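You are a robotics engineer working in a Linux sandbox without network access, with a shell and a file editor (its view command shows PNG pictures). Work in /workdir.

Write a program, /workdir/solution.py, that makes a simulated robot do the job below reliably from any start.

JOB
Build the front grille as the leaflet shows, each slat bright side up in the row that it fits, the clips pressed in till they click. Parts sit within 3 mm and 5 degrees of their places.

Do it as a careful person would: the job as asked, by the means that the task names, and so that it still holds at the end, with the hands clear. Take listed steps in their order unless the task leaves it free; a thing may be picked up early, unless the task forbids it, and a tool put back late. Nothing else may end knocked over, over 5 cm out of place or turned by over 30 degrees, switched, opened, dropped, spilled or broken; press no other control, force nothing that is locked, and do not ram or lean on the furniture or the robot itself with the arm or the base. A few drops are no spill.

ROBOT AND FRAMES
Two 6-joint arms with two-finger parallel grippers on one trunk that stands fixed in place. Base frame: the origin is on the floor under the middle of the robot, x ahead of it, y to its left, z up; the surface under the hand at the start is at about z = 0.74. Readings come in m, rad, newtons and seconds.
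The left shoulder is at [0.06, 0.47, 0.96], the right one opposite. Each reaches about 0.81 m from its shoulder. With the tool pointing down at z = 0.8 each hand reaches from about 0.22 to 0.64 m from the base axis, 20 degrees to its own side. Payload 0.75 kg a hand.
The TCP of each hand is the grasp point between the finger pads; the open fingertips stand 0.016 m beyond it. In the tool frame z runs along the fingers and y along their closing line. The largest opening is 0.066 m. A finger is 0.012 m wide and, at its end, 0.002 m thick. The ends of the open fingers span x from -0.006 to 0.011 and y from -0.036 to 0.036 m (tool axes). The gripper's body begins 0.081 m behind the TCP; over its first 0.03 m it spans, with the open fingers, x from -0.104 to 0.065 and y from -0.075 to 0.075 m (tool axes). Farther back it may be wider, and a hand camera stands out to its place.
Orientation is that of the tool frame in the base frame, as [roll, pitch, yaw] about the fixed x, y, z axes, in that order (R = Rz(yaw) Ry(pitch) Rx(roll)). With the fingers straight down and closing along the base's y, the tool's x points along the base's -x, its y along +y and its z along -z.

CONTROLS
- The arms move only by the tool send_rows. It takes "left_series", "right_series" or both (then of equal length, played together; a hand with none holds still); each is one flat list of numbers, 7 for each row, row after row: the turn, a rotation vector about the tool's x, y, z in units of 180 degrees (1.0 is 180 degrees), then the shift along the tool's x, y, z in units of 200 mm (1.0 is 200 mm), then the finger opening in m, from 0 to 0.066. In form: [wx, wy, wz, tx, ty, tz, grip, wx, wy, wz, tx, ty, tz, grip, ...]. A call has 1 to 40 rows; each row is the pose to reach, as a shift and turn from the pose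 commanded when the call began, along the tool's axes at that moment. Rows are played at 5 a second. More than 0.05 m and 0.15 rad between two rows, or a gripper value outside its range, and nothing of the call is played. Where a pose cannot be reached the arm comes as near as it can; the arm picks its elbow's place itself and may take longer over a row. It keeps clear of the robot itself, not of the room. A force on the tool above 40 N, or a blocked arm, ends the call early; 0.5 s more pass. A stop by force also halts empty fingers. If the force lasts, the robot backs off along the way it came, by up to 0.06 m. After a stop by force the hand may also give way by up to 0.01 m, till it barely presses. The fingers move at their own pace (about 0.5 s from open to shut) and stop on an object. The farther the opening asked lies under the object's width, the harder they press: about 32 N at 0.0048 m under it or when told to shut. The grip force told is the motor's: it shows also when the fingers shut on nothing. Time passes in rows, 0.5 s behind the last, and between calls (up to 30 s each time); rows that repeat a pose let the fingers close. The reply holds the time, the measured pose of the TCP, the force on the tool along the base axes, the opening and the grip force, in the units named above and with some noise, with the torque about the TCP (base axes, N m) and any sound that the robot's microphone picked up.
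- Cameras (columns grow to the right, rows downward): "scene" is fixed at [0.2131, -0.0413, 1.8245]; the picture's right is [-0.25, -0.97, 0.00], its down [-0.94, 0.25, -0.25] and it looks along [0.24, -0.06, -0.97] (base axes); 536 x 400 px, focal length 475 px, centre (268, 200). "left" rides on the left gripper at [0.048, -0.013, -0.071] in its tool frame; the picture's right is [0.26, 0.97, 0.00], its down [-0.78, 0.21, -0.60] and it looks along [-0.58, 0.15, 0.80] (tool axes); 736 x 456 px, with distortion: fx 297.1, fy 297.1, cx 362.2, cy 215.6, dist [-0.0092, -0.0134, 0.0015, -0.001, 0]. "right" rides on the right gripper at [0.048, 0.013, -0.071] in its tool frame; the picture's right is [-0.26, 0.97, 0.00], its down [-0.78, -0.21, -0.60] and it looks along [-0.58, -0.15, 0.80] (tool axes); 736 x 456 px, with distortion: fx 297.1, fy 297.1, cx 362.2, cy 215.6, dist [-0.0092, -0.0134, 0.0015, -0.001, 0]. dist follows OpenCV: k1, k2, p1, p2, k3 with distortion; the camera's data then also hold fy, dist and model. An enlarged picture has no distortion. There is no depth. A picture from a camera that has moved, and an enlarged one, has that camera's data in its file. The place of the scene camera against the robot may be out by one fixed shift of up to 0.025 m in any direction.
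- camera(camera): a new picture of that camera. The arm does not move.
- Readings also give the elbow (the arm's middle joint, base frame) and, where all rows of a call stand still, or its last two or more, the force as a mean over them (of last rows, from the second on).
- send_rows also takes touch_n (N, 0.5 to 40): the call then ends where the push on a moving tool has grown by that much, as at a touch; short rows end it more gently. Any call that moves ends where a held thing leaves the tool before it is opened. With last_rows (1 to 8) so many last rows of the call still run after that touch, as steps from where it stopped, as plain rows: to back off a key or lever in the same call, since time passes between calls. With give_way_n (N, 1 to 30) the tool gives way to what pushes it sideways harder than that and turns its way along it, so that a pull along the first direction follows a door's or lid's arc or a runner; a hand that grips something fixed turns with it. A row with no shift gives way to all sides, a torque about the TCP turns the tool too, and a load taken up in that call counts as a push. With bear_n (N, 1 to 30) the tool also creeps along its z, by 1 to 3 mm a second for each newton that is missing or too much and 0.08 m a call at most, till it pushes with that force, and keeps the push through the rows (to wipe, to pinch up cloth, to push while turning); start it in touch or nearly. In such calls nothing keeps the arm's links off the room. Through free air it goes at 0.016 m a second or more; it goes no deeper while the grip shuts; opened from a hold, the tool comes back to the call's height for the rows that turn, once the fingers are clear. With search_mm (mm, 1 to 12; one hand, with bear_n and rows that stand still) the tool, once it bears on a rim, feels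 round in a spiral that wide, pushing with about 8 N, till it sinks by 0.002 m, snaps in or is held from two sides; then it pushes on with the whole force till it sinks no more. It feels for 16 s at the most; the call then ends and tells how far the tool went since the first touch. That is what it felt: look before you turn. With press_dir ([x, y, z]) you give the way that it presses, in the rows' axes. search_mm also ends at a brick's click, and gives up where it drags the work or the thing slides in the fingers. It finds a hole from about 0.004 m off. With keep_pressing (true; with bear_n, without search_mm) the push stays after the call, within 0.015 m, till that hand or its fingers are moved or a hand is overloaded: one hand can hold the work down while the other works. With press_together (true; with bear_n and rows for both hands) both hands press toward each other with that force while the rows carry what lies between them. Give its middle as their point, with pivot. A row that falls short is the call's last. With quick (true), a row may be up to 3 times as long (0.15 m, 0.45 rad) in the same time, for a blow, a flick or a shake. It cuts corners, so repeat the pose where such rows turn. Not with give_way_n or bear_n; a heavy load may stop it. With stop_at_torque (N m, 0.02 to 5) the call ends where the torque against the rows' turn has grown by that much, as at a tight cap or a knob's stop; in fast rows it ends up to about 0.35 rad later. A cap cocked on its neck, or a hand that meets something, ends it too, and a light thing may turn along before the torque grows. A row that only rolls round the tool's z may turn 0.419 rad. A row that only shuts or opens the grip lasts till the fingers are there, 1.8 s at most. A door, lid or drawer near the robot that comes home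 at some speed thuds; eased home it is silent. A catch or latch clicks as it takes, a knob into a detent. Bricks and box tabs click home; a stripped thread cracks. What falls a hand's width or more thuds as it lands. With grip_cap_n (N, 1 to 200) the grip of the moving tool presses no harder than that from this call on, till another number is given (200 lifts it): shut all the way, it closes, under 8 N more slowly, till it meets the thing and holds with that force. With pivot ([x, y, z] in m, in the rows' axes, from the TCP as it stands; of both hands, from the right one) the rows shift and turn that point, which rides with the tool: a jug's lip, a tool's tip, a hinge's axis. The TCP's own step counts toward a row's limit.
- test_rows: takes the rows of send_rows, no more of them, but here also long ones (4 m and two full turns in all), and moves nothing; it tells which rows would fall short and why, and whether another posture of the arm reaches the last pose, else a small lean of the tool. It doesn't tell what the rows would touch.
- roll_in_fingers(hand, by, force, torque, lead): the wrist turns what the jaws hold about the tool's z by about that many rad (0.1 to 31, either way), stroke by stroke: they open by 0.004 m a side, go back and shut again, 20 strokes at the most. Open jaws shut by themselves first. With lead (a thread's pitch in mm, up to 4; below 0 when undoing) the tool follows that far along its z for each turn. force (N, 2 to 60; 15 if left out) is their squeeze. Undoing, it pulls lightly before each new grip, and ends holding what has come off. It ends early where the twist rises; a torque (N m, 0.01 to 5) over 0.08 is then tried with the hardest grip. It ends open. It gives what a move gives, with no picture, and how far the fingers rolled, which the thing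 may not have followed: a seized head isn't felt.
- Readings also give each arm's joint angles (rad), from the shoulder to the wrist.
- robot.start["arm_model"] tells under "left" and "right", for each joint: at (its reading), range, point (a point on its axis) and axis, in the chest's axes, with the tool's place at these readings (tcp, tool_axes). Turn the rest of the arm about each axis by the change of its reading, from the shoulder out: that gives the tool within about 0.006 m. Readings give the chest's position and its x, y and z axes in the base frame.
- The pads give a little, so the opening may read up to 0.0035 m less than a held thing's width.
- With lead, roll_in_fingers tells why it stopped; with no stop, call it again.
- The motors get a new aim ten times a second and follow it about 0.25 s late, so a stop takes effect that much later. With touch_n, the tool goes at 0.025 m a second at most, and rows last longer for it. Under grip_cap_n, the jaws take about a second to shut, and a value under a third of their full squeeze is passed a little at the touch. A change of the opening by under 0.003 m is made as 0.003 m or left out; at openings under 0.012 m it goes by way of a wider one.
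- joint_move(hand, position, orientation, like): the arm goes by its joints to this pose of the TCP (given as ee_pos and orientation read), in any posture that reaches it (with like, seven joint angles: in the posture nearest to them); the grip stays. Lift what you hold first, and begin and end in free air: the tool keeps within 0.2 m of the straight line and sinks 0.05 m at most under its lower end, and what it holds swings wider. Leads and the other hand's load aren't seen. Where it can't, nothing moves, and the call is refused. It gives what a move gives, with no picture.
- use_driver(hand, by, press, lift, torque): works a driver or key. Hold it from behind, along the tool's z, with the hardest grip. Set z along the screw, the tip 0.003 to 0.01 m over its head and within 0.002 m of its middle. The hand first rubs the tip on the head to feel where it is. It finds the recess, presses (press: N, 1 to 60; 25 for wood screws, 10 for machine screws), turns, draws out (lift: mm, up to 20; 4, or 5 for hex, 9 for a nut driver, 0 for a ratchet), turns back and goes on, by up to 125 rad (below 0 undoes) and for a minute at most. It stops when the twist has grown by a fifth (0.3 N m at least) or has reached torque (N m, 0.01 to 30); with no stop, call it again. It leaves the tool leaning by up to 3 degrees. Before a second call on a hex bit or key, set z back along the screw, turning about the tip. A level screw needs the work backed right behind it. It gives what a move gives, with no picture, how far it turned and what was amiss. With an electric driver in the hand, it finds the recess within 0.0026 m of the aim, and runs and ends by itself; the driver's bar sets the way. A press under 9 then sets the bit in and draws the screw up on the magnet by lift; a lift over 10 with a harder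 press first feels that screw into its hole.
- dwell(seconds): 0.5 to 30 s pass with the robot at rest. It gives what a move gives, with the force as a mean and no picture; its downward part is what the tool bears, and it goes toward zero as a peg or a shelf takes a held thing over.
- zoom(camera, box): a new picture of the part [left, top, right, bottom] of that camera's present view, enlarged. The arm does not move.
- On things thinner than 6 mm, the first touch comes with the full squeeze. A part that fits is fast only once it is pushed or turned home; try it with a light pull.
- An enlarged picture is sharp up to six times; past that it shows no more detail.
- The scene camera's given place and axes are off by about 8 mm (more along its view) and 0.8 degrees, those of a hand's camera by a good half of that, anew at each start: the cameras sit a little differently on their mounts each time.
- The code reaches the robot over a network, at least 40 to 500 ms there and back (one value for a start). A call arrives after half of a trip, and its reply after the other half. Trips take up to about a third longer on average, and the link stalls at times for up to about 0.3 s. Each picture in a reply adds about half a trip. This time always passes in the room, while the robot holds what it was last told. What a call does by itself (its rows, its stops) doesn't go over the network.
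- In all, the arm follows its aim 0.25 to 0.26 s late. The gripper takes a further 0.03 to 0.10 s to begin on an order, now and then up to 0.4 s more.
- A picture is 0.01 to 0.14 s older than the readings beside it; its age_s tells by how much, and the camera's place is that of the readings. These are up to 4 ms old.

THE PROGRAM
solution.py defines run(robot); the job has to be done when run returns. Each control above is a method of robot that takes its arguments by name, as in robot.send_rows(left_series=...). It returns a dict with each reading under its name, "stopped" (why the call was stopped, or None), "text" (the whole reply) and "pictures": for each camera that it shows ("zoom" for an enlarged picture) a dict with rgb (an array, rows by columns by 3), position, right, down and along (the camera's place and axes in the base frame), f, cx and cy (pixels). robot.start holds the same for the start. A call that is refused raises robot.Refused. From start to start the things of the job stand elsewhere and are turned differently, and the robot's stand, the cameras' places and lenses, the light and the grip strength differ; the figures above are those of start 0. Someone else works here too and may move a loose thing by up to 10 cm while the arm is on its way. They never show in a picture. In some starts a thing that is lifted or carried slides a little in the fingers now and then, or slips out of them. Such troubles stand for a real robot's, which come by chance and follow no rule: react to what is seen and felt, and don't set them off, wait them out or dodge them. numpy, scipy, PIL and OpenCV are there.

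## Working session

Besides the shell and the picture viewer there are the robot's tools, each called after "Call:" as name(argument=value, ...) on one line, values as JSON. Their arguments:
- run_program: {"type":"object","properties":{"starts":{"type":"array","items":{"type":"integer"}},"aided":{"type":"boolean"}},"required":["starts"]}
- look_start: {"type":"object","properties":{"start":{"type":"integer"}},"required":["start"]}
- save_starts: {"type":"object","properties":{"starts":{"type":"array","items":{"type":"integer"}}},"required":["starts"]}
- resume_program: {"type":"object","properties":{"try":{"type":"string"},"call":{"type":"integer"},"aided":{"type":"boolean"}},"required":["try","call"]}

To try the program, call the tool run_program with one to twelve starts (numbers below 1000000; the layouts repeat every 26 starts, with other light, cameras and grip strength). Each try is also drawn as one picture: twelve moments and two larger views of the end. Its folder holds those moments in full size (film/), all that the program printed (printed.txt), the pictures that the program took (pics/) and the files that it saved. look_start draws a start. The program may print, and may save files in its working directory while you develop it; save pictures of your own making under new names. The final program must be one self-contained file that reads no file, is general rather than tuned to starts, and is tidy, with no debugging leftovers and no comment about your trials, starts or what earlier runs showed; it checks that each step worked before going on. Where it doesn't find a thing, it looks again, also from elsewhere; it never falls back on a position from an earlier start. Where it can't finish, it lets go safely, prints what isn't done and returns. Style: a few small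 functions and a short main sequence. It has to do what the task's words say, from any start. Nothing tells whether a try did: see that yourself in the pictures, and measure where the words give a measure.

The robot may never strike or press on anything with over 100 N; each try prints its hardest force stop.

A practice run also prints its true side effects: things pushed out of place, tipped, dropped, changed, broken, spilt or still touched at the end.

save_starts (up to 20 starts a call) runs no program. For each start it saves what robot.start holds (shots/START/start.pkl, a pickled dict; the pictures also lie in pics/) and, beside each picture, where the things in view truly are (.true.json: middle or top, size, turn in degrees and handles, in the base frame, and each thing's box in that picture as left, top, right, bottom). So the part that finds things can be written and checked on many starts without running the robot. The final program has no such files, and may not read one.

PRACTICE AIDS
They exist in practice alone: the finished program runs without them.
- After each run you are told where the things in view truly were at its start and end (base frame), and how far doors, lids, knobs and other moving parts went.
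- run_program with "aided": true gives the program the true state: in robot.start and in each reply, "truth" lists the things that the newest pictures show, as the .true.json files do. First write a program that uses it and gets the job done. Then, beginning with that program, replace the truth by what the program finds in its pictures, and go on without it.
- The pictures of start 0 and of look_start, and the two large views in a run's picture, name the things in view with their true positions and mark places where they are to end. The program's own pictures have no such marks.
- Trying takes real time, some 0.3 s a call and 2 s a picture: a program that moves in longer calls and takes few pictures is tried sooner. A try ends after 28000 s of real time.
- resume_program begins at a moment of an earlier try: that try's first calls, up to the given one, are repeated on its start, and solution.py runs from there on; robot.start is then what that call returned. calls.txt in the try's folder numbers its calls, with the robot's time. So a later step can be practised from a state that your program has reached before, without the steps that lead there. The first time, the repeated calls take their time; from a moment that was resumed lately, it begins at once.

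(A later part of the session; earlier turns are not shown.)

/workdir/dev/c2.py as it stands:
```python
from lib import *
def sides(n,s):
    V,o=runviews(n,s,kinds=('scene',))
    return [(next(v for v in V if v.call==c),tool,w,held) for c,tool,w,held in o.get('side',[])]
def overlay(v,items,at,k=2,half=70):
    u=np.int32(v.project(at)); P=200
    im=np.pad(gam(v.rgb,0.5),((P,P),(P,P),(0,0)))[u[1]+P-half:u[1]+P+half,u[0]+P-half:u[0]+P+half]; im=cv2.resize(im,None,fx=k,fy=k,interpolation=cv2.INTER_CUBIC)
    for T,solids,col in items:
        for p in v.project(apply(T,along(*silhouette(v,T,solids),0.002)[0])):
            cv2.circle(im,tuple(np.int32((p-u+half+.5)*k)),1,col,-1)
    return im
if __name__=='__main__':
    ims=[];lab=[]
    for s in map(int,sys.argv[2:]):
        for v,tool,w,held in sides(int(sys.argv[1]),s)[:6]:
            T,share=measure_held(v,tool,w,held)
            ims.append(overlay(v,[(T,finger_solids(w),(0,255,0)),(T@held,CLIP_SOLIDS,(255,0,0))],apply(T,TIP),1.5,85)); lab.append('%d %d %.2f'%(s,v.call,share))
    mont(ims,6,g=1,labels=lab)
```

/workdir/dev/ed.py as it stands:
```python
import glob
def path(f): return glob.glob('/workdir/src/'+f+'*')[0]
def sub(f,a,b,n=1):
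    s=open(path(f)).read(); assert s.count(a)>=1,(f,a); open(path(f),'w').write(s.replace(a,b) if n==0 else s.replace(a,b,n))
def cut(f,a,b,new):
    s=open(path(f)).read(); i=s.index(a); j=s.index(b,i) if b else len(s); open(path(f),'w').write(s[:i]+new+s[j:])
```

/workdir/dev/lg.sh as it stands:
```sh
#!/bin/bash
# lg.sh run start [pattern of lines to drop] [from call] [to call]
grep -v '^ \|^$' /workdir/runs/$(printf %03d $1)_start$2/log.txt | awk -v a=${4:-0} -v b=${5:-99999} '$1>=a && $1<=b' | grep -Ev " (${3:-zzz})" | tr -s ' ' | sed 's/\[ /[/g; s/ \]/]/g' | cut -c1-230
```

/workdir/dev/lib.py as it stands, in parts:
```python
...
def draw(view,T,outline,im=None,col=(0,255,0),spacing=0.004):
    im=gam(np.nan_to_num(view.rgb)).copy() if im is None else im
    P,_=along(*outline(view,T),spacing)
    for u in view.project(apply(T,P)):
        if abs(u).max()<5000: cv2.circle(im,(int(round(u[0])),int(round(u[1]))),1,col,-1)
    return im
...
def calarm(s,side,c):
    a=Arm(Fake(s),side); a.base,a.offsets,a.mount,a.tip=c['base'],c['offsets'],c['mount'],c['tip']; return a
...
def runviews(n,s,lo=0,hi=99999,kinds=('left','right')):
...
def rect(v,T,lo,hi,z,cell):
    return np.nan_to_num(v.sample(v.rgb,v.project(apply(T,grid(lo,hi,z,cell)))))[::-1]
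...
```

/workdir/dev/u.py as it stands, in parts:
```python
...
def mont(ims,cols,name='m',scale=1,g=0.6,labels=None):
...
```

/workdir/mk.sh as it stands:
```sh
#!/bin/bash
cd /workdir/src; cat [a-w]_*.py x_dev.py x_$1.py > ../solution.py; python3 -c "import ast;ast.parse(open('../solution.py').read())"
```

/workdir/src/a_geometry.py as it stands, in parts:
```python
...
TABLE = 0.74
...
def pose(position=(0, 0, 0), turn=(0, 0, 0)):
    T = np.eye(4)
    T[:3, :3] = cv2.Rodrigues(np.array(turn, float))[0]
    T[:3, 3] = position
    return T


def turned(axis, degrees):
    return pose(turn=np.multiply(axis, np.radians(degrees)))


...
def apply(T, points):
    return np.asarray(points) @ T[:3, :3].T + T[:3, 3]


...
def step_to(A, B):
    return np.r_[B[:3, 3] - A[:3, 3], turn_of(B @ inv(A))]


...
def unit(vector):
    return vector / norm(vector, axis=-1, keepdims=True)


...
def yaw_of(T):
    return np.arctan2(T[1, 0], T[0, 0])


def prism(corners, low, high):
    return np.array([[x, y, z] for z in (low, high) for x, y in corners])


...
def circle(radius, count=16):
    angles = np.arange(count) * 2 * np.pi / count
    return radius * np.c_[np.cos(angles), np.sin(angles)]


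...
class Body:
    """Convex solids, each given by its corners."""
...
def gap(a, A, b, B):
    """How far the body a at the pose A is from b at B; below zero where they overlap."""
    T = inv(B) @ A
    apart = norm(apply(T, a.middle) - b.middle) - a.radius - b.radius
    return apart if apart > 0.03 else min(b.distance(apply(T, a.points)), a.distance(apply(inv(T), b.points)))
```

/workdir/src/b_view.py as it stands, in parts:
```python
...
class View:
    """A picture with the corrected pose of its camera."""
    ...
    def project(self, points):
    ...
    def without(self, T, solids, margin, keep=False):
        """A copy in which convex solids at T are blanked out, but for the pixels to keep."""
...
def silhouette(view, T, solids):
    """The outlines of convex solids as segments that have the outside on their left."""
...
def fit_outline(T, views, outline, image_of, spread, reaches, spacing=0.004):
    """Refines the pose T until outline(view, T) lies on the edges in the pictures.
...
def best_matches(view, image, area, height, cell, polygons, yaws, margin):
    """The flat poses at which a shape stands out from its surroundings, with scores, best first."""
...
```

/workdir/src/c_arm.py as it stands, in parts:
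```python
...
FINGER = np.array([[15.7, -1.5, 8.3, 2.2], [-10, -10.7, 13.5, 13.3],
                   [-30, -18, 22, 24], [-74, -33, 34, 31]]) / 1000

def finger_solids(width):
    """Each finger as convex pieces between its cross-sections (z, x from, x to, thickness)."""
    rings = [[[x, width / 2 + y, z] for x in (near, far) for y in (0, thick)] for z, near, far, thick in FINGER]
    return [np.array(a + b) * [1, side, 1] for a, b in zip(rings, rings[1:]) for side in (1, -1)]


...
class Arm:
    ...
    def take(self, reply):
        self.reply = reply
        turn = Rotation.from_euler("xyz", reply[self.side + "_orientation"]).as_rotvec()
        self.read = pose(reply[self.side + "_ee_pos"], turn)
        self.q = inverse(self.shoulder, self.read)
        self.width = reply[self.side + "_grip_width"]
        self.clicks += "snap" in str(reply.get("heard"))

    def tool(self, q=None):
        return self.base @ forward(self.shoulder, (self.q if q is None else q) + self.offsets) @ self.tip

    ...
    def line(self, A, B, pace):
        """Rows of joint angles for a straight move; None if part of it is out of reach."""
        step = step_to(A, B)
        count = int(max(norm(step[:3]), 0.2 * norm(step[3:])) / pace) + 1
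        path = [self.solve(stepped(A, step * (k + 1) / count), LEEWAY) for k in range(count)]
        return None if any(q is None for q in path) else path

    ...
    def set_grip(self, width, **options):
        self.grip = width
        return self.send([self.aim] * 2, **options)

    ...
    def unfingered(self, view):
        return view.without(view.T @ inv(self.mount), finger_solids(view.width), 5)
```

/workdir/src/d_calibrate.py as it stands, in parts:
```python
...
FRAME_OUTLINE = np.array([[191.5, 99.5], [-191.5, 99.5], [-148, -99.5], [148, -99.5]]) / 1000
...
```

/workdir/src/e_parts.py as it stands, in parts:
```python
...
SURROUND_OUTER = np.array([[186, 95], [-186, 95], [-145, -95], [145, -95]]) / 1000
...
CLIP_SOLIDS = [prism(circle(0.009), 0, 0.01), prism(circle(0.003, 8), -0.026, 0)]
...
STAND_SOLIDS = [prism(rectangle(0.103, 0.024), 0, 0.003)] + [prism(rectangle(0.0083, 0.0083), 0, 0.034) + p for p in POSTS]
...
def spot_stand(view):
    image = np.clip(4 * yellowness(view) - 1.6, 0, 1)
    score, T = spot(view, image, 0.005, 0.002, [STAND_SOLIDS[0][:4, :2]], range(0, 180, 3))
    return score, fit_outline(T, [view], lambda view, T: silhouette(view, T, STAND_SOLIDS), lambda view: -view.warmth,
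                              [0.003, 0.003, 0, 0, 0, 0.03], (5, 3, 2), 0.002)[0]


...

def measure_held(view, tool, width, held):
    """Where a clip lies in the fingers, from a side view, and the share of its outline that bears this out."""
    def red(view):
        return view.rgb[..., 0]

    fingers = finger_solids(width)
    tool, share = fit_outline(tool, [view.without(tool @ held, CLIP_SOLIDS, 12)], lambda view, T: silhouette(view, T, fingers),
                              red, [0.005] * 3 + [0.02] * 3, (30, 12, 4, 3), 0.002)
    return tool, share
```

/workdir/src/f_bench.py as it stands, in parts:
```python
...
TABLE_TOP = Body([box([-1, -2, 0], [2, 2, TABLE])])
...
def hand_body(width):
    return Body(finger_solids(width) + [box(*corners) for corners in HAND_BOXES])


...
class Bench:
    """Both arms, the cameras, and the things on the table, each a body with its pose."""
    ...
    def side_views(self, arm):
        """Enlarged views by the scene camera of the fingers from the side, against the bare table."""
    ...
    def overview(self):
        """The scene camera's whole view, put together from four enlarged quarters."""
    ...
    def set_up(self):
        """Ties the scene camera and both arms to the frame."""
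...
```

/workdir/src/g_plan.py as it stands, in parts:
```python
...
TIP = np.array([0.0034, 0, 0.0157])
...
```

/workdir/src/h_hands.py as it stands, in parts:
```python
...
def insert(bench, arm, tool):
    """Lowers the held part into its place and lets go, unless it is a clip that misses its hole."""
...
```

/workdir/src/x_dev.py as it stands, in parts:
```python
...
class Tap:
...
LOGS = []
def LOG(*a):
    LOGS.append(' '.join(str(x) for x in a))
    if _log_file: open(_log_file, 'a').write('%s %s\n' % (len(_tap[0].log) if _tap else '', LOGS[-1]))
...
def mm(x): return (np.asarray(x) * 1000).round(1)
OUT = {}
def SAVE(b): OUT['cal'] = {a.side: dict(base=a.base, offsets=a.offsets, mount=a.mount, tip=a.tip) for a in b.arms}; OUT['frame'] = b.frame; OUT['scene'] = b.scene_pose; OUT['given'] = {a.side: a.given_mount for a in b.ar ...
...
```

View /workdir/tmp/m.png

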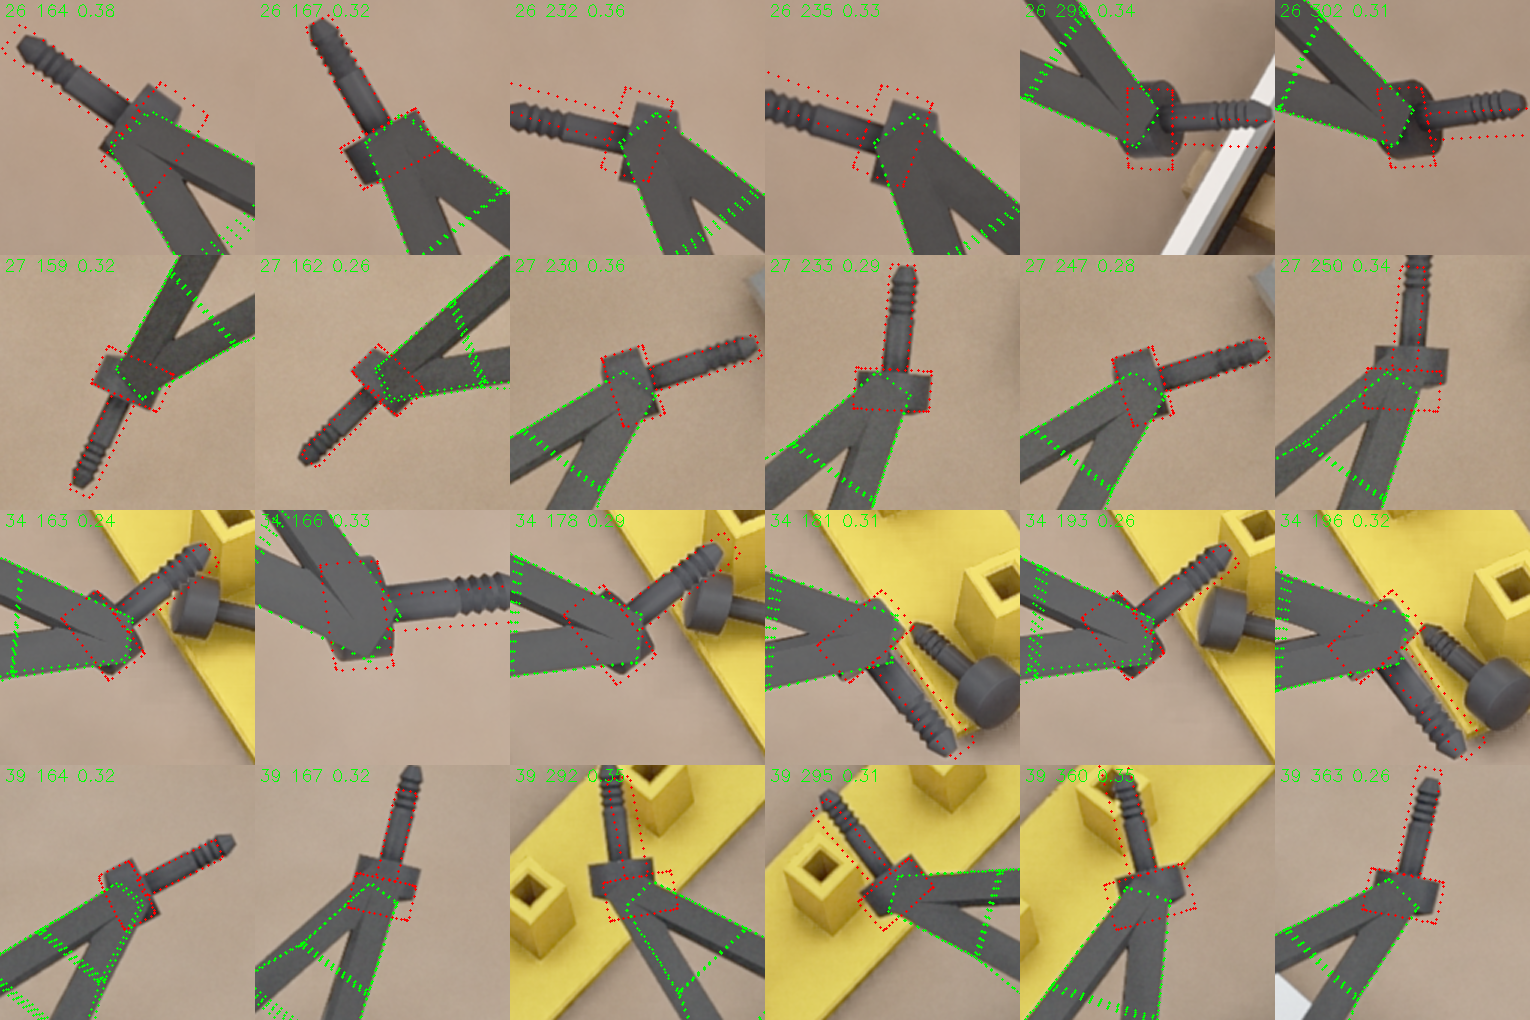

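```bash
cd /workdir && cat > src/x_side.py <<'E'
def run(robot):
    robot = Tap(robot)
    b = Bench(robot); b.set_up(); SAVE(b); b.scene = b.overview()
    for arm in b.arms:
        arm.set_grip(0.017)
        for view in itertools.islice(b.side_views(arm), 3):
            OUT.setdefault('side', []).append((len(arm.robot.log), arm.tool(), arm.width, np.eye(4)))
    OUT['log'] = robot.log; pickle.dump(OUT, open('out.pkl', 'wb'))
E
./mk.sh side; dev/lg.sh 33 27 'settle|around|things|calibrated|fingers 0|fingers 1|frame 0|frame 1|travel' 300 335;  dev/lg.sh 33 39 'settle|around|things|calibrated|fingers 0|fingers 1|frame 0|frame 1|travel' 203 232
```

```text
303 surround 0.77 [1.4 -1.1 -0.4 -0.9 -1.7 -6.2]
303 SEATED [-0.1 -0.4 -0.7 -0.5]
303 ===== clip 3 0
317 clip 0.94 0.77 [582.7 -70.1 13.3] [0.96 -0.18 0.22]
317 plan 31.0 r [0. 2.5 -9.] 90 c15.0 0.05; l [3.8 0. -10.6] 122 c0.0 None; r [0. 0. 2.] 0 c0.0 None; r [0. 0. 2.] 0 c0.0 0.026;
320 confirm 0.75 [0.6 -0.4 -0.5]
328 make good [-2.4 -2.1 -3.7] [-2.3 -2.1 -3.7]
329 TROUBLE the fingers did not get hold of the part
331 ===== clip 3 1
203 surround 0.78 [0.6 -1.2 -1.2 5.9 8.6 -2.5]
203 SEATED [0.5 -1. -2.6 -1.5]
203 ===== clip 2 0
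217 clip 0.95 0.47 [595. 41.1 13.9] [-0.98 0.13 0.12]
217 plan 12.2 l [-3.2 0. 2.6] 52 c7.2 0.029; l [-3.2 0. 2.6] 52 c5.0 0.026;
220 confirm 0.53 [3.3 -0.8 -4.]
228 make good [-2. 4.3 -4.7] [-1.2 4.1 -4.7]
229 TROUBLE the fingers did not get hold of the part
231 ===== clip 2 1
```

Call:
run_program(starts=[34])

```text
start 34: the program ran to its end; ended at 246 s after 116 calls; force stops 0; side effects: none; picture: runs/034_start34/film.png
truly, at the start (base frame, m): grille frame middle [0.417, -0.087, 0.755], turned -84.0 degrees; shortest grille slat middle [0.522, 0.175, 0.76], turned 178.0 degrees; short grille slat middle [0.47, 0.396, 0.748], turned -27.0 degrees; medium grille slat middle [0.441, 0.151, 0.76], turned -1.0 degrees; long grille slat middle [0.442, 0.231, 0.76], turned -1.0 degrees; longest grille slat middle [0.442, 0.271, 0.76], turned -1.0 degrees; grille surround middle [0.648, -0.423, 0.747], turned 0.0 degrees; push clip middle [0.576, 0.012, 0.747], turned -93.0 degrees; push clip middle [0.636, -0.114, 0.752], turned -70.0 degrees; push clip middle [0.637, -0.136, 0.752], turned -18.0 degrees; push clip middle [0.625, -0.21, 0.752], turned 63.0 degrees; slat rest middle [0.442, 0.231, 0.746], turned -1.0 degrees
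truly, at the end (base frame, m): grille frame middle [0.417, -0.087, 0.755], turned -84.0 degrees; shortest grille slat middle [0.522, 0.175, 0.76], turned 178.0 degrees; short grille slat middle [0.47, 0.396, 0.748], turned -27.0 degrees; medium grille slat middle [0.441, 0.151, 0.76], turned -1.0 degrees; long grille slat middle [0.442, 0.231, 0.76], turned -1.0 degrees; longest grille slat middle [0.442, 0.271, 0.76], turned -1.0 degrees; grille surround middle [0.648, -0.423, 0.747], turned 0.0 degrees; push clip middle [0.576, 0.012, 0.747], turned -93.0 degrees; push clip middle [0.636, -0.114, 0.752], turned -70.0 degrees; push clip middle [0.637, -0.136, 0.752], turned -18.0 degrees; push clip middle [0.625, -0.21, 0.752], turned 63.0 degrees; clip stand middle [0.644, -0.122, 0.757], turned -92.0 degrees; leaflet middle [0.816, -0.047, 0.873], turned -87.0 degrees
```

```bash
cd /workdir/dev && cat > c3.py <<'E'
from c2 import *
ims=[]
for v,tool,w,held in sides(34,34):
    T,share=fit_outline(tool,[v],lambda view,T:silhouette(view,T,finger_solids(w)[:2]),lambda v:v.rgb[...,0],[0.005]*3+[0.02]*3,(30,12,4,3),0.002)
    ray=unit(v.T[:3,3]-T[:3,3])@T[:3,:3]; print(ray.round(2),mm(step_to(tool,T)),share)
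    P=T@turned(X,90)  # x, z plane
    im=gam(rect(v,P,[-0.03,-0.05],[0.03,0.025],0,0.000125),0.5).copy()
    px=lambda x,z:(int(round((x+30)*8)),int(round((25-z)*8))-1)
    for x in range(-30,31,10): cv2.line(im,px(x,25),px(x,23),(255,255,255))
    for z in range(-50,21,10): cv2.line(im,px(-30,z),px(-28,z),(255,255,255))
    for z,a,b,_ in FINGER*1000:
        for x in (a,b): cv2.circle(im,px(x,z),2,(0,255,0),-1)
    ims.append(im)
mont(ims,3,g=1)
E
python3 c3.py
```

```text
[ 0. -1.  0.] [ -0.6  -2.1   2.7  -7.   15.9 -12.5] 0.7333333333333333
[ 0.   -1.    0.01] [ -5.5 -45.3  34.  -15.4  14.6   0.9] 0.7446808510638298
[ 0.   -1.    0.01] [-13.2 -46.8  38.2 -13.7  17.3  -5.3] 0.7446808510638298
[ 0.   -1.    0.02] [-16.3 -16.3  44.1 -14.9 -12.3 -23.8] 0.7446808510638298
[0.   1.   0.02] [-16.6 -16.3  43.3 -20.7 -27.2   0.6] 0.7446808510638298
[0.   1.   0.02] [  44.2   59.5 -101.2    3.8  -34.9   -3. ] 0.6063829787234043
```

View /workdir/tmp/m.png

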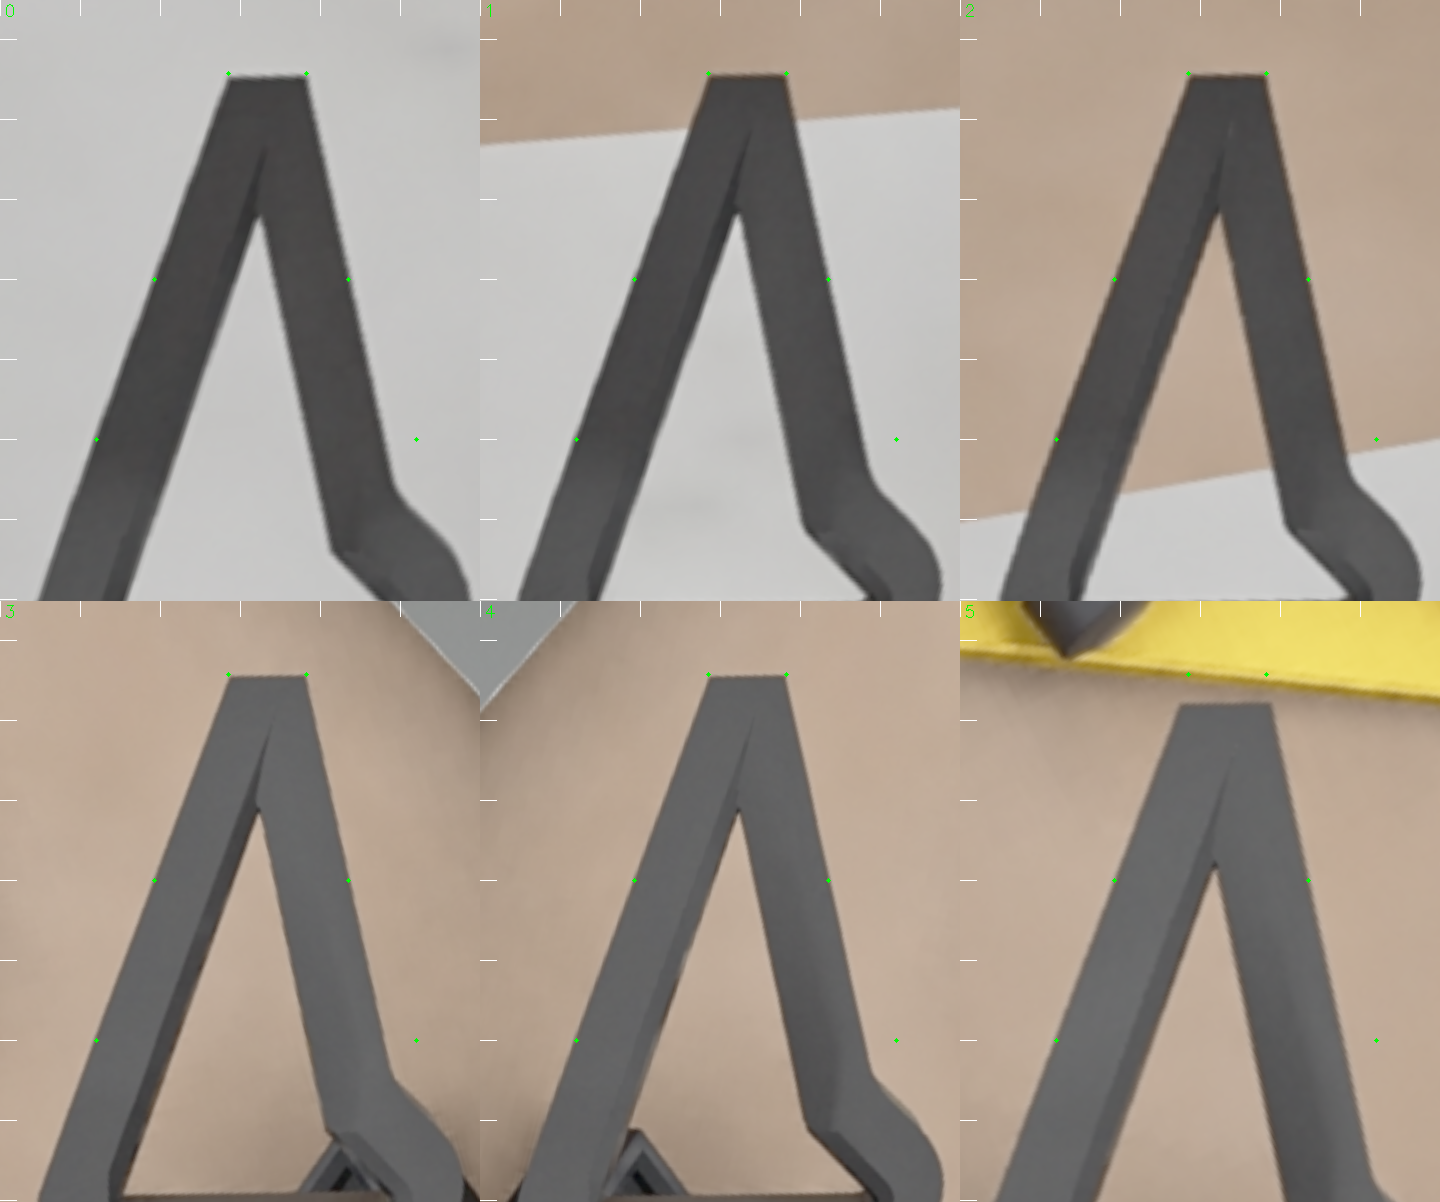

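```bash
cd /workdir && python3 - <<'E'
import sys; sys.path.insert(0,'dev')
from ed import *
cut('e_',"def measure_held(",None,'''def measure_held(view, tool, held):
    """Where a clip lies in the fingers, from a side view, and how well the picture bears this out."""
    def match(image, polygons, yaws):
        return next(best_matches(view, image - 0.5, np.array([[-0.06] * 2, [0.06] * 2]), 0, 0.0002, polygons, yaws, 0.002))

    red, side = view.rgb[..., 0], turned(X, 90)
    low, high = np.percentile(red, (3, 70))
    dark = np.clip(1.5 - 2 * (red - low) / (high - low), 0, 1)
    view.T = inv(tool @ side) @ view.T
    clear, fingers = match(dark, [FINGER_SIDE], np.arange(-4, 4.1, 0.5))
    view.T = inv(fingers) @ view.T
    covered = view.without(inv(side), finger_solids(0.01), 2).light
    head = pose(apply(inv(side) @ held, 0.005 * Z) * [1, 1, 0])
    polygons = [apply(inv(side @ head) @ held, solid)[:, :2] for solid in CLIP_SOLIDS]
    score, seen = match(dark + 0 * covered, [p[ConvexHull(p).vertices] for p in polygons], range(-60, 61))
    LOG('held', round(clear, 2), round(score, 2), mm(step_to(head, seen)[:2]), round(np.degrees(yaw_of(seen))), mm(step_to(np.eye(4), fingers)[[0, 1, 5]]))
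    return side @ seen @ inv(side @ head) @ held, clear, score
''')
sub('c_',"def finger_solids(","""FINGER_SIDE = np.array([[-1.5, 15.7], [8.3, 15.7], [18.1, -30], [8.6, -30], [2.4, -1.6], [-7.6, -30], [-18.1, -30]]) / 1000


def finger_solids(""")
sub('c_',"/ 1000\n\n\nFINGER_SIDE","/ 1000\nFINGER_SIDE")
E
cd dev && cat > c3.py <<'E'
from c2 import *
def show(v,H,k=4):
    im=gam(rect(v,np.eye(4),[-0.032,-0.018],[0.032,0.046],0,0.001/k),0.5).copy()
    px=lambda p:np.int32(np.c_[(p[:,0]*1000+32)*k,(46-p[:,1]*1000)*k-1]*16)
    cv2.polylines(im,[px(FINGER_SIDE)],True,(0,255,0),1,cv2.LINE_AA,4)
    if H is not None:
        for s in CLIP_SOLIDS:
            p=apply(turned(X,-90)@H,s)[:,:2]; cv2.polylines(im,[px(p[ConvexHull(p).vertices])],True,(255,0,0),1,cv2.LINE_AA,4)
    return im
if __name__=='__main__':
  ims=[];lab=[]
  for n,s,sl in eval(sys.argv[1]):
    for v,tool,w,held in sides(n,s)[slice(*sl)]:
        t=time.time(); ray=unit(v.T[:3,3]-tool[:3,3])@tool[:3,:3]; H,a,b=measure_held(v,tool,held); print(s,v.call,mm(w),ray.round(2),LOGS[-1],'%.1fs'%(time.time()-t))
        ims.append(show(v,H if n!=34 else None)); lab.append('%d %d'%(s,v.call))
  mont(ims,6,g=1,labels=lab)
E
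python3 c3.py "[(34,34,(6,)),(33,26,(6,)),(33,27,(6,)),(33,39,(6,))]" | tr -s ' '
```

```text
34 99 16.9 [ 0.01 -1. -0. ] held 0.85 0.2 [4.8 7.6] 20 [ 0.4 -1.2 -17.5] 1.9s
34 102 16.9 [-0. -1. -0.01] held 0.84 0.2 [2.6 5.6] 27 [ 0.6 -1. -17.5] 1.9s
34 105 16.9 [-0. -1. -0.01] held 0.84 0.19 [2.2 6. ] 27 [ 0. -1.4 -17.5] 1.9s
34 110 17.4 [ 0. -1. -0.01] held 0.85 0.44 [-44.8 -20.6] -33 [ 0.2 1. -17.5] 1.9s
34 113 17.4 [-0. 1. -0.01] held 0.84 0.41 [ 46.6 -18.8] 36 [ -0.4 0.8 -17.5] 1.8s
34 116 17.4 [-0. 1. -0.] held 0.84 0.4 [-35.2 28.2] -39 [ -0.2 0.6 -17.5] 1.8s
26 164 16.5 [-0.01 1. -0.01] held 0.72 0.61 [0.3 0.6] 2 [ -0.2 -0.2 -17.5] 1.8s
26 167 16.5 [ 0.01 -1. -0. ] held 0.74 0.63 [0.7 1. ] 2 [ 0.2 -0.4 -17.5] 1.8s
26 232 16.4 [-0. -1. -0.01] held 0.74 0.61 [ 0.3 -2.5] 4 [ 0.6 -0.4 -17.5] 1.8s
26 235 16.4 [-0. -1. -0.01] held 0.73 0.61 [ 0.3 -2.5] 4 [ 0.2 -0.8 -17.5] 1.8s
26 299 18.1 [-0.01 -1. -0. ] held 0.73 0.53 [-3.1 1.4] 5 [ -0.4 -0.2 -17.5] 1.8s
26 302 18.1 [ 0. -1. 0.] held 0.75 0.65 [-2.9 1.4] 5 [ -0.8 -0.4 -17.5] 1.9s
27 159 16.3 [-0. 1. -0.01] held 0.75 0.68 [0. 1.] 1 [ -0.6 -1.2 -17.5] 1.8s
27 162 16.3 [-0.01 1. -0. ] held 0.74 0.68 [0. 1.2] 1 [ -0.8 -0.6 -17.5] 1.8s
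27 230 16.3 [-0.01 -1. -0. ] held 0.74 0.65 [-0. 0.7] 2 [ -1.4 -1. -17.5] 1.9s
27 233 16.3 [0.01 1. 0. ] held 0.74 0.67 [0.2 0.7] 2 [ 1.4 -1. -17.5] 1.8s
27 247 16.3 [ 0. -1. -0.01] held 0.75 0.64 [-0.2 0.5] 0 [ -1.2 -0.6 -26.2] 1.8s
27 250 16.3 [ 0.01 1. -0. ] held 0.75 0.68 [-0. 0.7] 0 [ 1.4 -0.8 -17.5] 1.8s
39 164 16.3 [-0.01 -1. 0. ] held 0.72 0.67 [0.1 0.7] 1 [ 0.2 0.8 -17.5] 1.8s
39 167 16.3 [ 0.01 1. -0. ] held 0.73 0.67 [0.1 0.5] 1 [ -0.4 1. -17.5] 1.8s
39 292 16.3 [ 0. 1. -0.] held 0.75 0.69 [-1.7 1.6] 4 [ -0.2 0. -17.5] 1.8s
39 295 16.3 [ 0. 1. -0.] held 0.75 0.69 [-1.9 1.8] 4 [ -0.2 0.2 -17.5] 1.8s
39 360 16.3 [-0.01 -1. -0. ] held 0.73 0.62 [-0.2 -0.1] -1 [ -0.2 0. -17.5] 1.8s
39 363 16.3 [-0. -1. -0.01] held 0.74 0.67 [-0.4 -0.1] -2 [ 0.2 0.6 -17.5] 1.8s
```

View /workdir/tmp/m.png

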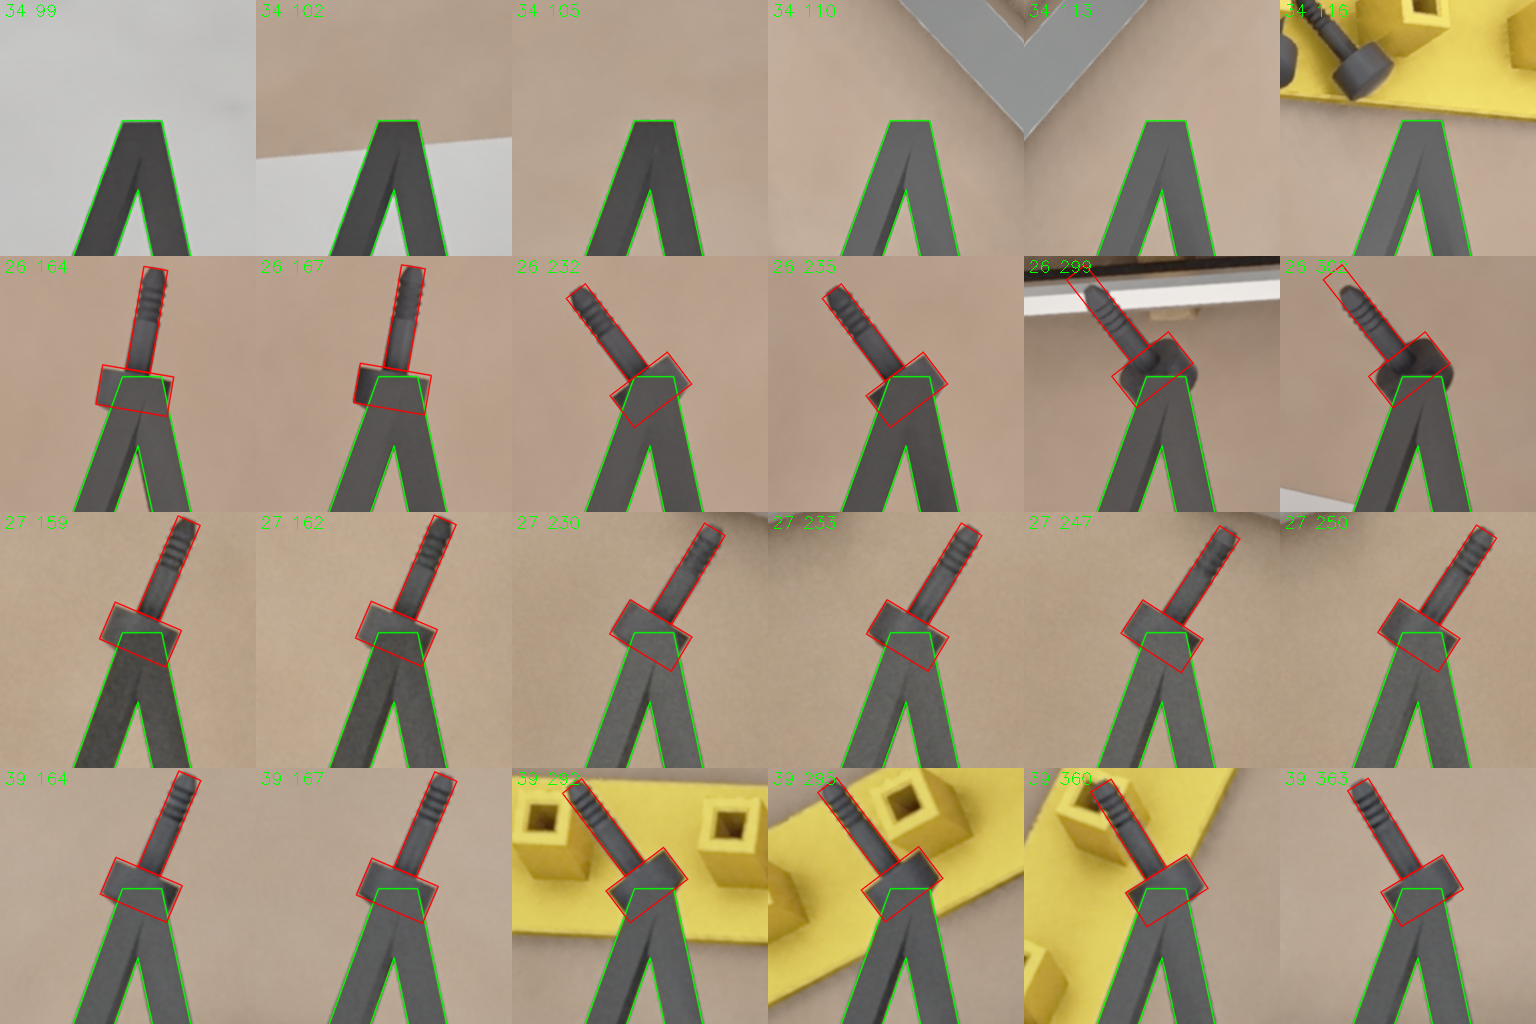

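```bash
cd /workdir && python3 - <<'E'
import sys; sys.path.insert(0,'dev')
from ed import *
sub('c_',"[18.1, -30], [8.6, -30], [2.4, -1.6], [-7.6, -30], [-18.1, -30]","[17.3, -30], [7.8, -30], [2.1, -1.6], [-8.4, -30], [-18.9, -30]")
E
cd dev && cat > c4.py <<'E'
from c3 import *
ims=[]
for s in (27,34):
    o=ld(33,s,'out.pkl'); L=[l.split() for l in open(rd(33,s)+'/log.txt') if ' low ' in l]
    for v,tool,w,held in sides(33,s)[1::2]:
        H,a,b=measure_held(v,tool,held); l=next((l for l in L if int(l[0])>v.call),None)
        print(s,v.call,mm(w),'tip err (tool)',mm(apply(H,-0.026*Z)-apply(held,-0.026*Z)),LOGS[-1][5:40],l and l[2:3]+l[-4:])
        if s==34 and len(ims)<4 and v.call in (166,305,540,626,629,543,308):
            im=gam(rect(v,turned(X,-90)@H@turned(X,90),[-0.014,-0.03],[0.014,0.014],0,0.00008),0.5).copy()
            for z in range(-28,13,2): cv2.line(im,(0,int((14-z)*12.5)),(20 if z%10 else 350,int((14-z)*12.5)),(255,255,255))
            for x in range(-12,13,2): cv2.line(im,(int((14+x)*12.5),150),(int((14+x)*12.5),200 if x%10 else 250),(255,255,255))
            ims.append(im)
mont(ims,4,g=1)
E
python3 c4.py | tr -s ' ' | tr -d "'"
```

```text
27 162 16.3 tip err (tool) [0. 0. 0.8] 0.74 0.67 [0. 0.8] 0 [-0.6 -0.4 0 [0.6, 0.4,-0.2,0.4, 0.3,-0.2,1.1, 0.1,-0.0,1.7, -0.1,0.1,4.6]
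27 233 16.3 tip err (tool) [-0.7 0. 1. ] 0.74 0.67 [-0.2 0.7] 1 [ 1.8 -1. [23.2, 0.3,0.5,1.6, 0.4,0.7,1.0, 0.4,1.2,3.3, 0.9,1.5,6.2]
27 250 16.3 tip err (tool) [0.2 0. 0.3] 0.75 0.67 [-0.6 0.9] -2 [ 1.8 -0.8 [22.8, 0.6,0.4,1.3, 0.8,0.5,1.5, 0.9,1.0,2.9, 1.3,1.5,5.8]
27 267 16.3 tip err (tool) [ 0.6 -0. -0.1] 0.75 0.67 [-0.2 0.5] -2 [ 1.8 -0.8 [0.3, 0.6,-1.1,0.3, 0.5,-0.7,-0.2, 0.6,-0.8,1.5, 0.9,-0.5,4.3]
34 166 17.4 tip err (tool) [-2. -0. -0.8] 0.73 0.55 [-1.6 -0.4] 1 [ 0.6 1.8 [25.2, -0.3,1.8,1.0, 0.1,1.1,1.5, 0.2,0.8,2.3, 0.3,0.8,5.2]
34 181 17.6 tip err (tool) [-1.4 -0. -1.2] 0.75 0.5 [-1. -0.8] 1 [ 0. 1.4 - [25.4, 1.1,0.0,2.0, 0.9,0.2,2.0, 1.2,0.3,2.5, 1.4,0.1,5.4]
34 196 17.4 tip err (tool) [-1.6 -0. -1.4] 0.74 0.5 [-1.2 -1. ] 1 [-0.2 1.2 - [25.5, -1.3,0.9,1.9, -0.8,0.3,2.2, -0.4,0.2,2.6, -0.3,0.1,5.5]
34 211 17.4 tip err (tool) [-1.6 -0. -1.2] 0.76 0.52 [-1.2 -0.8] 1 [ 0.2 1.2 [25.4, 1.2,-1.3,-0.6, 1.3,-1.4,0.4, 1.2,-1.5,2.6, 0.8,-1.6,5.4]
34 226 16.5 tip err (tool) [-2.6 -0. -0.2] 0.74 0.52 [-2.2 0.2] 1 [-0.2 1. [29.8, 29.8, -0.9,-0.4,1.3, -0.9,-0.5,3.8, -0.9,-0.4,6.8]
34 240 16.5 tip err (tool) [-4.2 0. 1.6] 0.73 0.57 [-3.8 2. ] 1 [ 0. 0.8 [3.5, 0.4,-0.4,1.3, 0.1,-0.2,1.9, -0.0,0.1,4.7, -0.1,0.2,7.5]
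34 306 16.5 tip err (tool) [ 3.9 -0. -6.7] 0.75 0.59 [ 3. -6.1] -2 [0.6 1.2 8 [22.1, 0.8,1.0,1.1, 1.2,1.1,0.9, 0.8,1.3,2.0, 0.4,2.1,5.1]
34 322 16.5 tip err (tool) [ 3.2 -0. -6.4] 0.75 0.55 [ 2.8 -6.1] -1 [ 0. 1. [22.0, 2.0,2.8,-0.1, 1.9,2.7,-0.6, 0.7,3.2,2.0, 0.0,3.9,5.0]
34 338 16.5 tip err (tool) [ 3.3 -0. -6.9] 0.74 0.55 [ 2.4 -6.3] -2 [ 0. 1.2 [23.1, -1.1,1.1,1.0, -0.7,1.1,1.1, -0.8,1.4,3.1, -2.0,2.3,6.1]
34 354 16.5 tip err (tool) [ 3.9 -0. -6.1] 0.74 0.58 [ 3. -5.5] -2 [ 0. 1.2 [23.1, 0.5,0.2,-0.2, 0.6,0.2,0.2, -0.5,1.0,3.2, -1.1,1.6,6.1]
34 370 16.5 tip err (tool) [ 4.9 -0. -4.7] 0.73 0.6 [ 4. -4.1] -2 [ 0. 1.2 [25.3, -0.6,-1.3,1.7, -0.8,-1.1,2.0, -2.1,0.0,4.9, -2.7,0.5,8.3]
34 386 16.5 tip err (tool) [ 5.1 -0. -4.5] 0.72 0.64 [ 4.2 -3.9] -2 [-0.2 1. [27.0, -0.6,-0.2,0.5, -0.6,-0.4,1.1, -1.4,0.6,4.1, -2.4,1.2,7.0]
34 401 16.3 tip err (tool) [ 6.1 -0. -2.7] 0.75 0.68 [ 5.2 -2.1] -2 [ 0. 1. [27.0, -0.3,-2.1,-0.2, -0.6,-1.8,1.1, -1.4,-1.0,4.2, -2.6,-0.1,7.0]
34 416 16.3 tip err (tool) [ 6.3 -0. -2.9] 0.74 0.7 [ 5.4 -2.3] -2 [-0.2 1. [27.3, 0.5,-0.2,1.7, 0.5,-0.0,1.1, -0.5,1.0,4.3, -1.4,1.7,7.3]
34 431 16.3 tip err (tool) [ 6.3 -0. -2.9] 0.74 0.66 [ 5.4 -2.3] -2 [ 0.2 1.2 [29.6, 29.6, 0.6,0.6,1.1, -0.5,1.2,3.3, -1.5,1.7,6.6]
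34 445 16.3 tip err (tool) [6.5 0. 0. ] 0.75 0.74 [ 7. -0.3] 1 [ 0. 0.8 [4.1, -0.6,2.3,1.8, -0.6,2.4,1.2, -0.5,2.5,2.3, -1.2,2.7,5.1]
34 541 15.8 tip err (tool) [ 1.3 -0. -0. ] 0.72 0.7 [-0. -0.9] -3 [-0.6 1. [24.6, -1.3,-0.3,0.6, -1.4,-0.2,1.9, -1.4,-0.0,4.8, -1.0,0.5,7.6]
34 558 15.8 tip err (tool) [ 2. -0. -0.1] 0.7 0.68 [ 0.2 -1.3] -4 [0.6 1. 8. [-1.0, 0.6,0.5,0.6, 0.7,0.6,0.4, 0.1,0.5,0.1, 0.1,0.6,3.0]
34 627 16.3 tip err (tool) [-0.9 0. 2.6] 0.75 0.72 [-1.3 2.3] -1 [-0.6 -1.4 [1.9, -0.4,-0.3,-0.4, -0.3,-0.3,0.2, -0.1,-0.1,3.0, 0.0,0.1,5.9]
```

View /workdir/tmp/m.png

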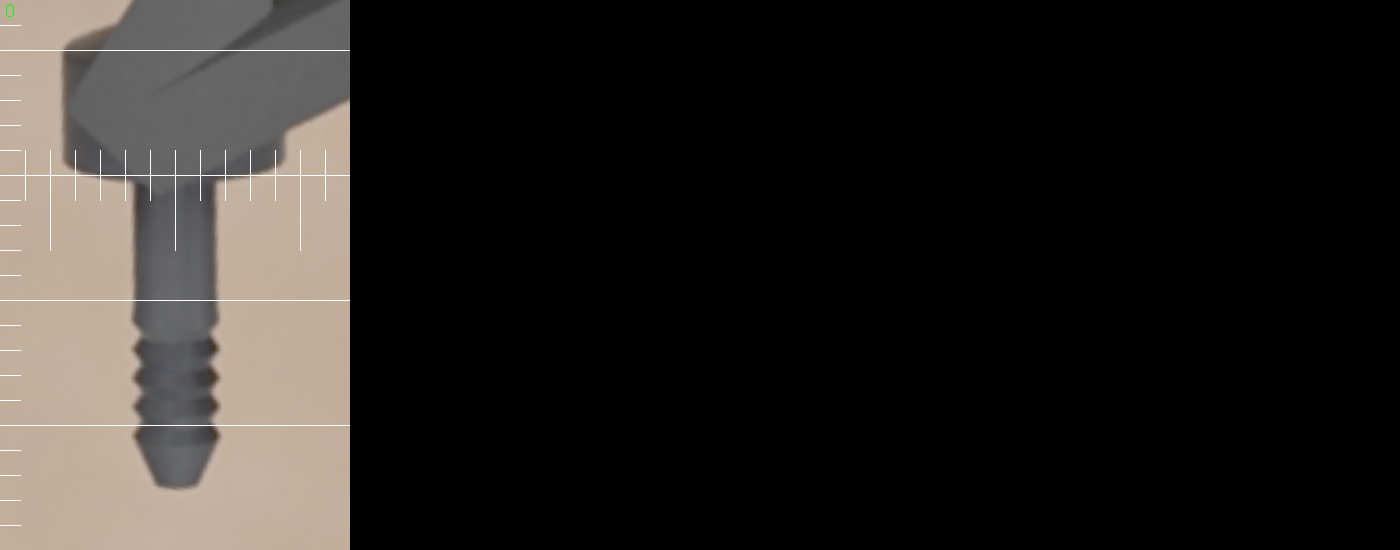

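```bash
cd /workdir/dev && cat > c5.py <<'E'
from lib import *
ims=[]
for s,c0,c1 in ((27,320,328),(26,446,454),(39,220,228),(44,505,513)):
    V,o=runviews(33,s,c0-16,c0); V=V[-4:]; Sv,_=runviews(33,s,c0-25,c0,kinds=('scene',))
    q=[v.pic for v in Sv[-4:]]; a,b,c,d=(x['rgb'] for x in q); scene=View(dict(q[0],rgb=np.vstack([np.hstack([a,b]),np.hstack([c,d])])),o['scene'])
    _,S=spot_stand(scene); W=[calarm(s,v.side,o['cal'][v.side]).unfingered(v) for v in V]
    S2,share=fit_outline(S,W,lambda view,T:silhouette(view,T,STAND_SOLIDS),lambda view:-view.warmth,[0.003,0.003,0,0,0,0.03],(9,4,3,3),0.002)
    T=next(x[2] for x in o['confirm'] if x[0]==c0); side=V[-1].side; arm=calarm(s,side,o['cal'][side])
    print(s,'stand',round(share,2),mm(step_to(S,S2)[[0,1,5]]),'clip in stand',mm((inv(S2)@T)[:3,3]),(inv(S2)@T)[:3,2].round(2))
    for c in range(c0+4,c1+1):
        arm.take(o['log'][c-1][2]); H=hand_body(round(arm.width,3)); tool=arm.tool()
        print('  ',c,mm(apply(tool,TIP)-[0,0,TABLE]),mm(arm.width),'gaps old/new stand, clip, table, grille',mm([gap(H,tool,Body(STAND_SOLIDS),S),gap(H,tool,Body(STAND_SOLIDS),S2),gap(H,tool,Body(CLIP_SOLIDS),T),gap(H,tool,TABLE_TOP,np.eye(4)),gap(H,tool,Body([prism(FRAME_OUTLINE,0,0.029),prism(SURROUND_OUTER,0,0.039)]),o['frame'])]),arm.reply[side+'_wrist_force'])
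    print('   tool z',tool[:3,2].round(2),'x',tool[:3,0].round(2),arm.q.round(2))
    v=V[-1]; im=draw(v,S2,lambda view,T:silhouette(view,T,STAND_SOLIDS),spacing=0.002); im=draw(v,tool,lambda view,T:silhouette(view,T,finger_solids(arm.width)[:2]),im,(255,0,0),0.002)
    u=np.int32(v.project(T[:3,3])); ims.append(cv2.resize(np.pad(im,((150,150),(150,150),(0,0)))[u[1]+50:u[1]+250,u[0]+50:u[0]+250],None,fx=1.8,fy=1.8))
mont(ims,4,g=1)
E
python3 c5.py | tr -s ' '
```

```text
27 stand 0.47 [-1.3 0.3 -0.4] clip in stand [ 4.2 -10.2 13.3] [-0.2 -0.96 0.22]
 324 [575.2 -67.4 31.7] 49.8 gaps old/new stand, clip, table, grille [10.8 9.5 11.4 24.4 11.3] [-5.4, -5.1, 1.4]
 325 [575.5 -68.4 11.7] 49.8 gaps old/new stand, clip, table, grille [ 1.6 1.6 6.5 4.6 -0.2] [-12.7, -10.7, 7.4]
 326 [578.1 -66.2 12.5] 49.8 gaps old/new stand, clip, table, grille [2. 2. 4.3 5. 1.4] [3.4, 3.7, 6.0]
 327 [577.9 -66.1 12.2] 49.4 gaps old/new stand, clip, table, grille [1.7 1.7 4.1 4.7 1.4] [-3.1, -3.0, 7.7]
 328 [577.8 -66.1 12.2] 49.4 gaps old/new stand, clip, table, grille [1.7 1.7 4.2 4.7 1.3] [0.4, 0.2, 6.4]
 tool z [ 0.27 0.22 -0.94] x [0.12 0.96 0.26] [0.66 1.06 0.86 0. 0.88 2.37]
26 stand 0.48 [-1.5 -0.1 1.9] clip in stand [-47.3 -7.1 14.4] [-0.19 -0.94 0.28]
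 450 [ 569. -224.9 31.5] 50.0 gaps old/new stand, clip, table, grille [11.5 11.7 12.8 21.4 13.2] [-4.4, -2.1, 3.3]
 451 [ 570.2 -223.9 14.5] 50.2 gaps old/new stand, clip, table, grille [1.8 1.3 4.9 4.5 6.4] [-7.7, -4.8, 7.7]
 452 [ 571. -223.4 14.4] 50.3 gaps old/new stand, clip, table, grille [1.3 1.3 4.2 4.3 6.1] [-9.3, -5.3, 9.9]
 453 [ 571.7 -223.2 14.2] 50.5 gaps old/new stand, clip, table, grille [1. 1. 4.2 4. 6.4] [-11.7, -6.3, 14.4]
 454 [ 572.4 -223. 14.1] 50.7 gaps old/new stand, clip, table, grille [0.9 0.9 3.6 3.9 6.9] [-8.3, -5.7, 15.4]
 tool z [ 0.35 0.44 -0.83] x [0.04 0.87 0.49] [0.39 0.77 1.54 0.79 0.4 1.36]
39 stand 0.39 [-1.5 0.6 -5.4] clip in stand [-41.8 10.2 13.9] [0.13 0.98 0.12]
 224 [594.3 39.3 26.6] 28.9 gaps old/new stand, clip, table, grille [-1.6 -3.2 3.1 20. 18.1] [-2.9, 2.7, 0.8]
 225 [595.7 38.9 11.9] 28.9 gaps old/new stand, clip, table, grille [-3. -4.7 4. 5.3 6.7] [-8.2, 7.1, 6.4]
 226 [597. 37.9 11.6] 28.9 gaps old/new stand, clip, table, grille [-4.3 -6. 3.3 4.9 5.6] [-4.4, 3.9, 6.9]
 227 [597.5 35.3 11.9] 28.6 gaps old/new stand, clip, table, grille [-4.9 -5.9 0.8 5. 4.6] [3.1, -2.6, 6.8]
 228 [596.6 35.7 11.9] 28.3 gaps old/new stand, clip, table, grille [-4. -5. 0.5 5.2 5.4] [-1.2, 0.3, 5.9]
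 tool z [ 0.48 -0.28 -0.83] x [-0.87 -0.04 -0.49] [-0.66 1.08 0.88 0.09 0.58 -0.66]
44 stand 0.49 [-0.9 -0.1 2.6] clip in stand [ 69.4 -50.5 8. ] [ 0.34 -0.92 0.17]
 509 [572.6 123.6 25.2] 29.1 gaps old/new stand, clip, table, grille [14. 14.7 6.8 20.2 30.7] [-8.3, 6.5, 2.7]
 510 [573.2 123.7 5.3] 29.1 gaps old/new stand, clip, table, grille [ 9.4 10.6 5.4 0.3 21.1] [-11.5, 9.2, 4.2]
 511 [575.7 120.8 5.7] 29.1 gaps old/new stand, clip, table, grille [ 9.3 9.9 1.6 0.4 20. ] [0.9, -0.3, 2.4]
 512 [575.5 121. 5.6] 28.6 gaps old/new stand, clip, table, grille [ 9.6 9.7 1.9 0.3 19.8] [-1.8, 1.6, 4.0]
 513 [575.5 121.1 5.5] 28.6 gaps old/new stand, clip, table, grille [ 9.6 9.7 2. 0.2 19.7] [9.7, -5.5, 4.6]
 tool z [ 0.31 -0.06 -0.95] x [0.67 0.72 0.17] [-0.66 1.16 0.66 0.14 1.07 1.61]
```

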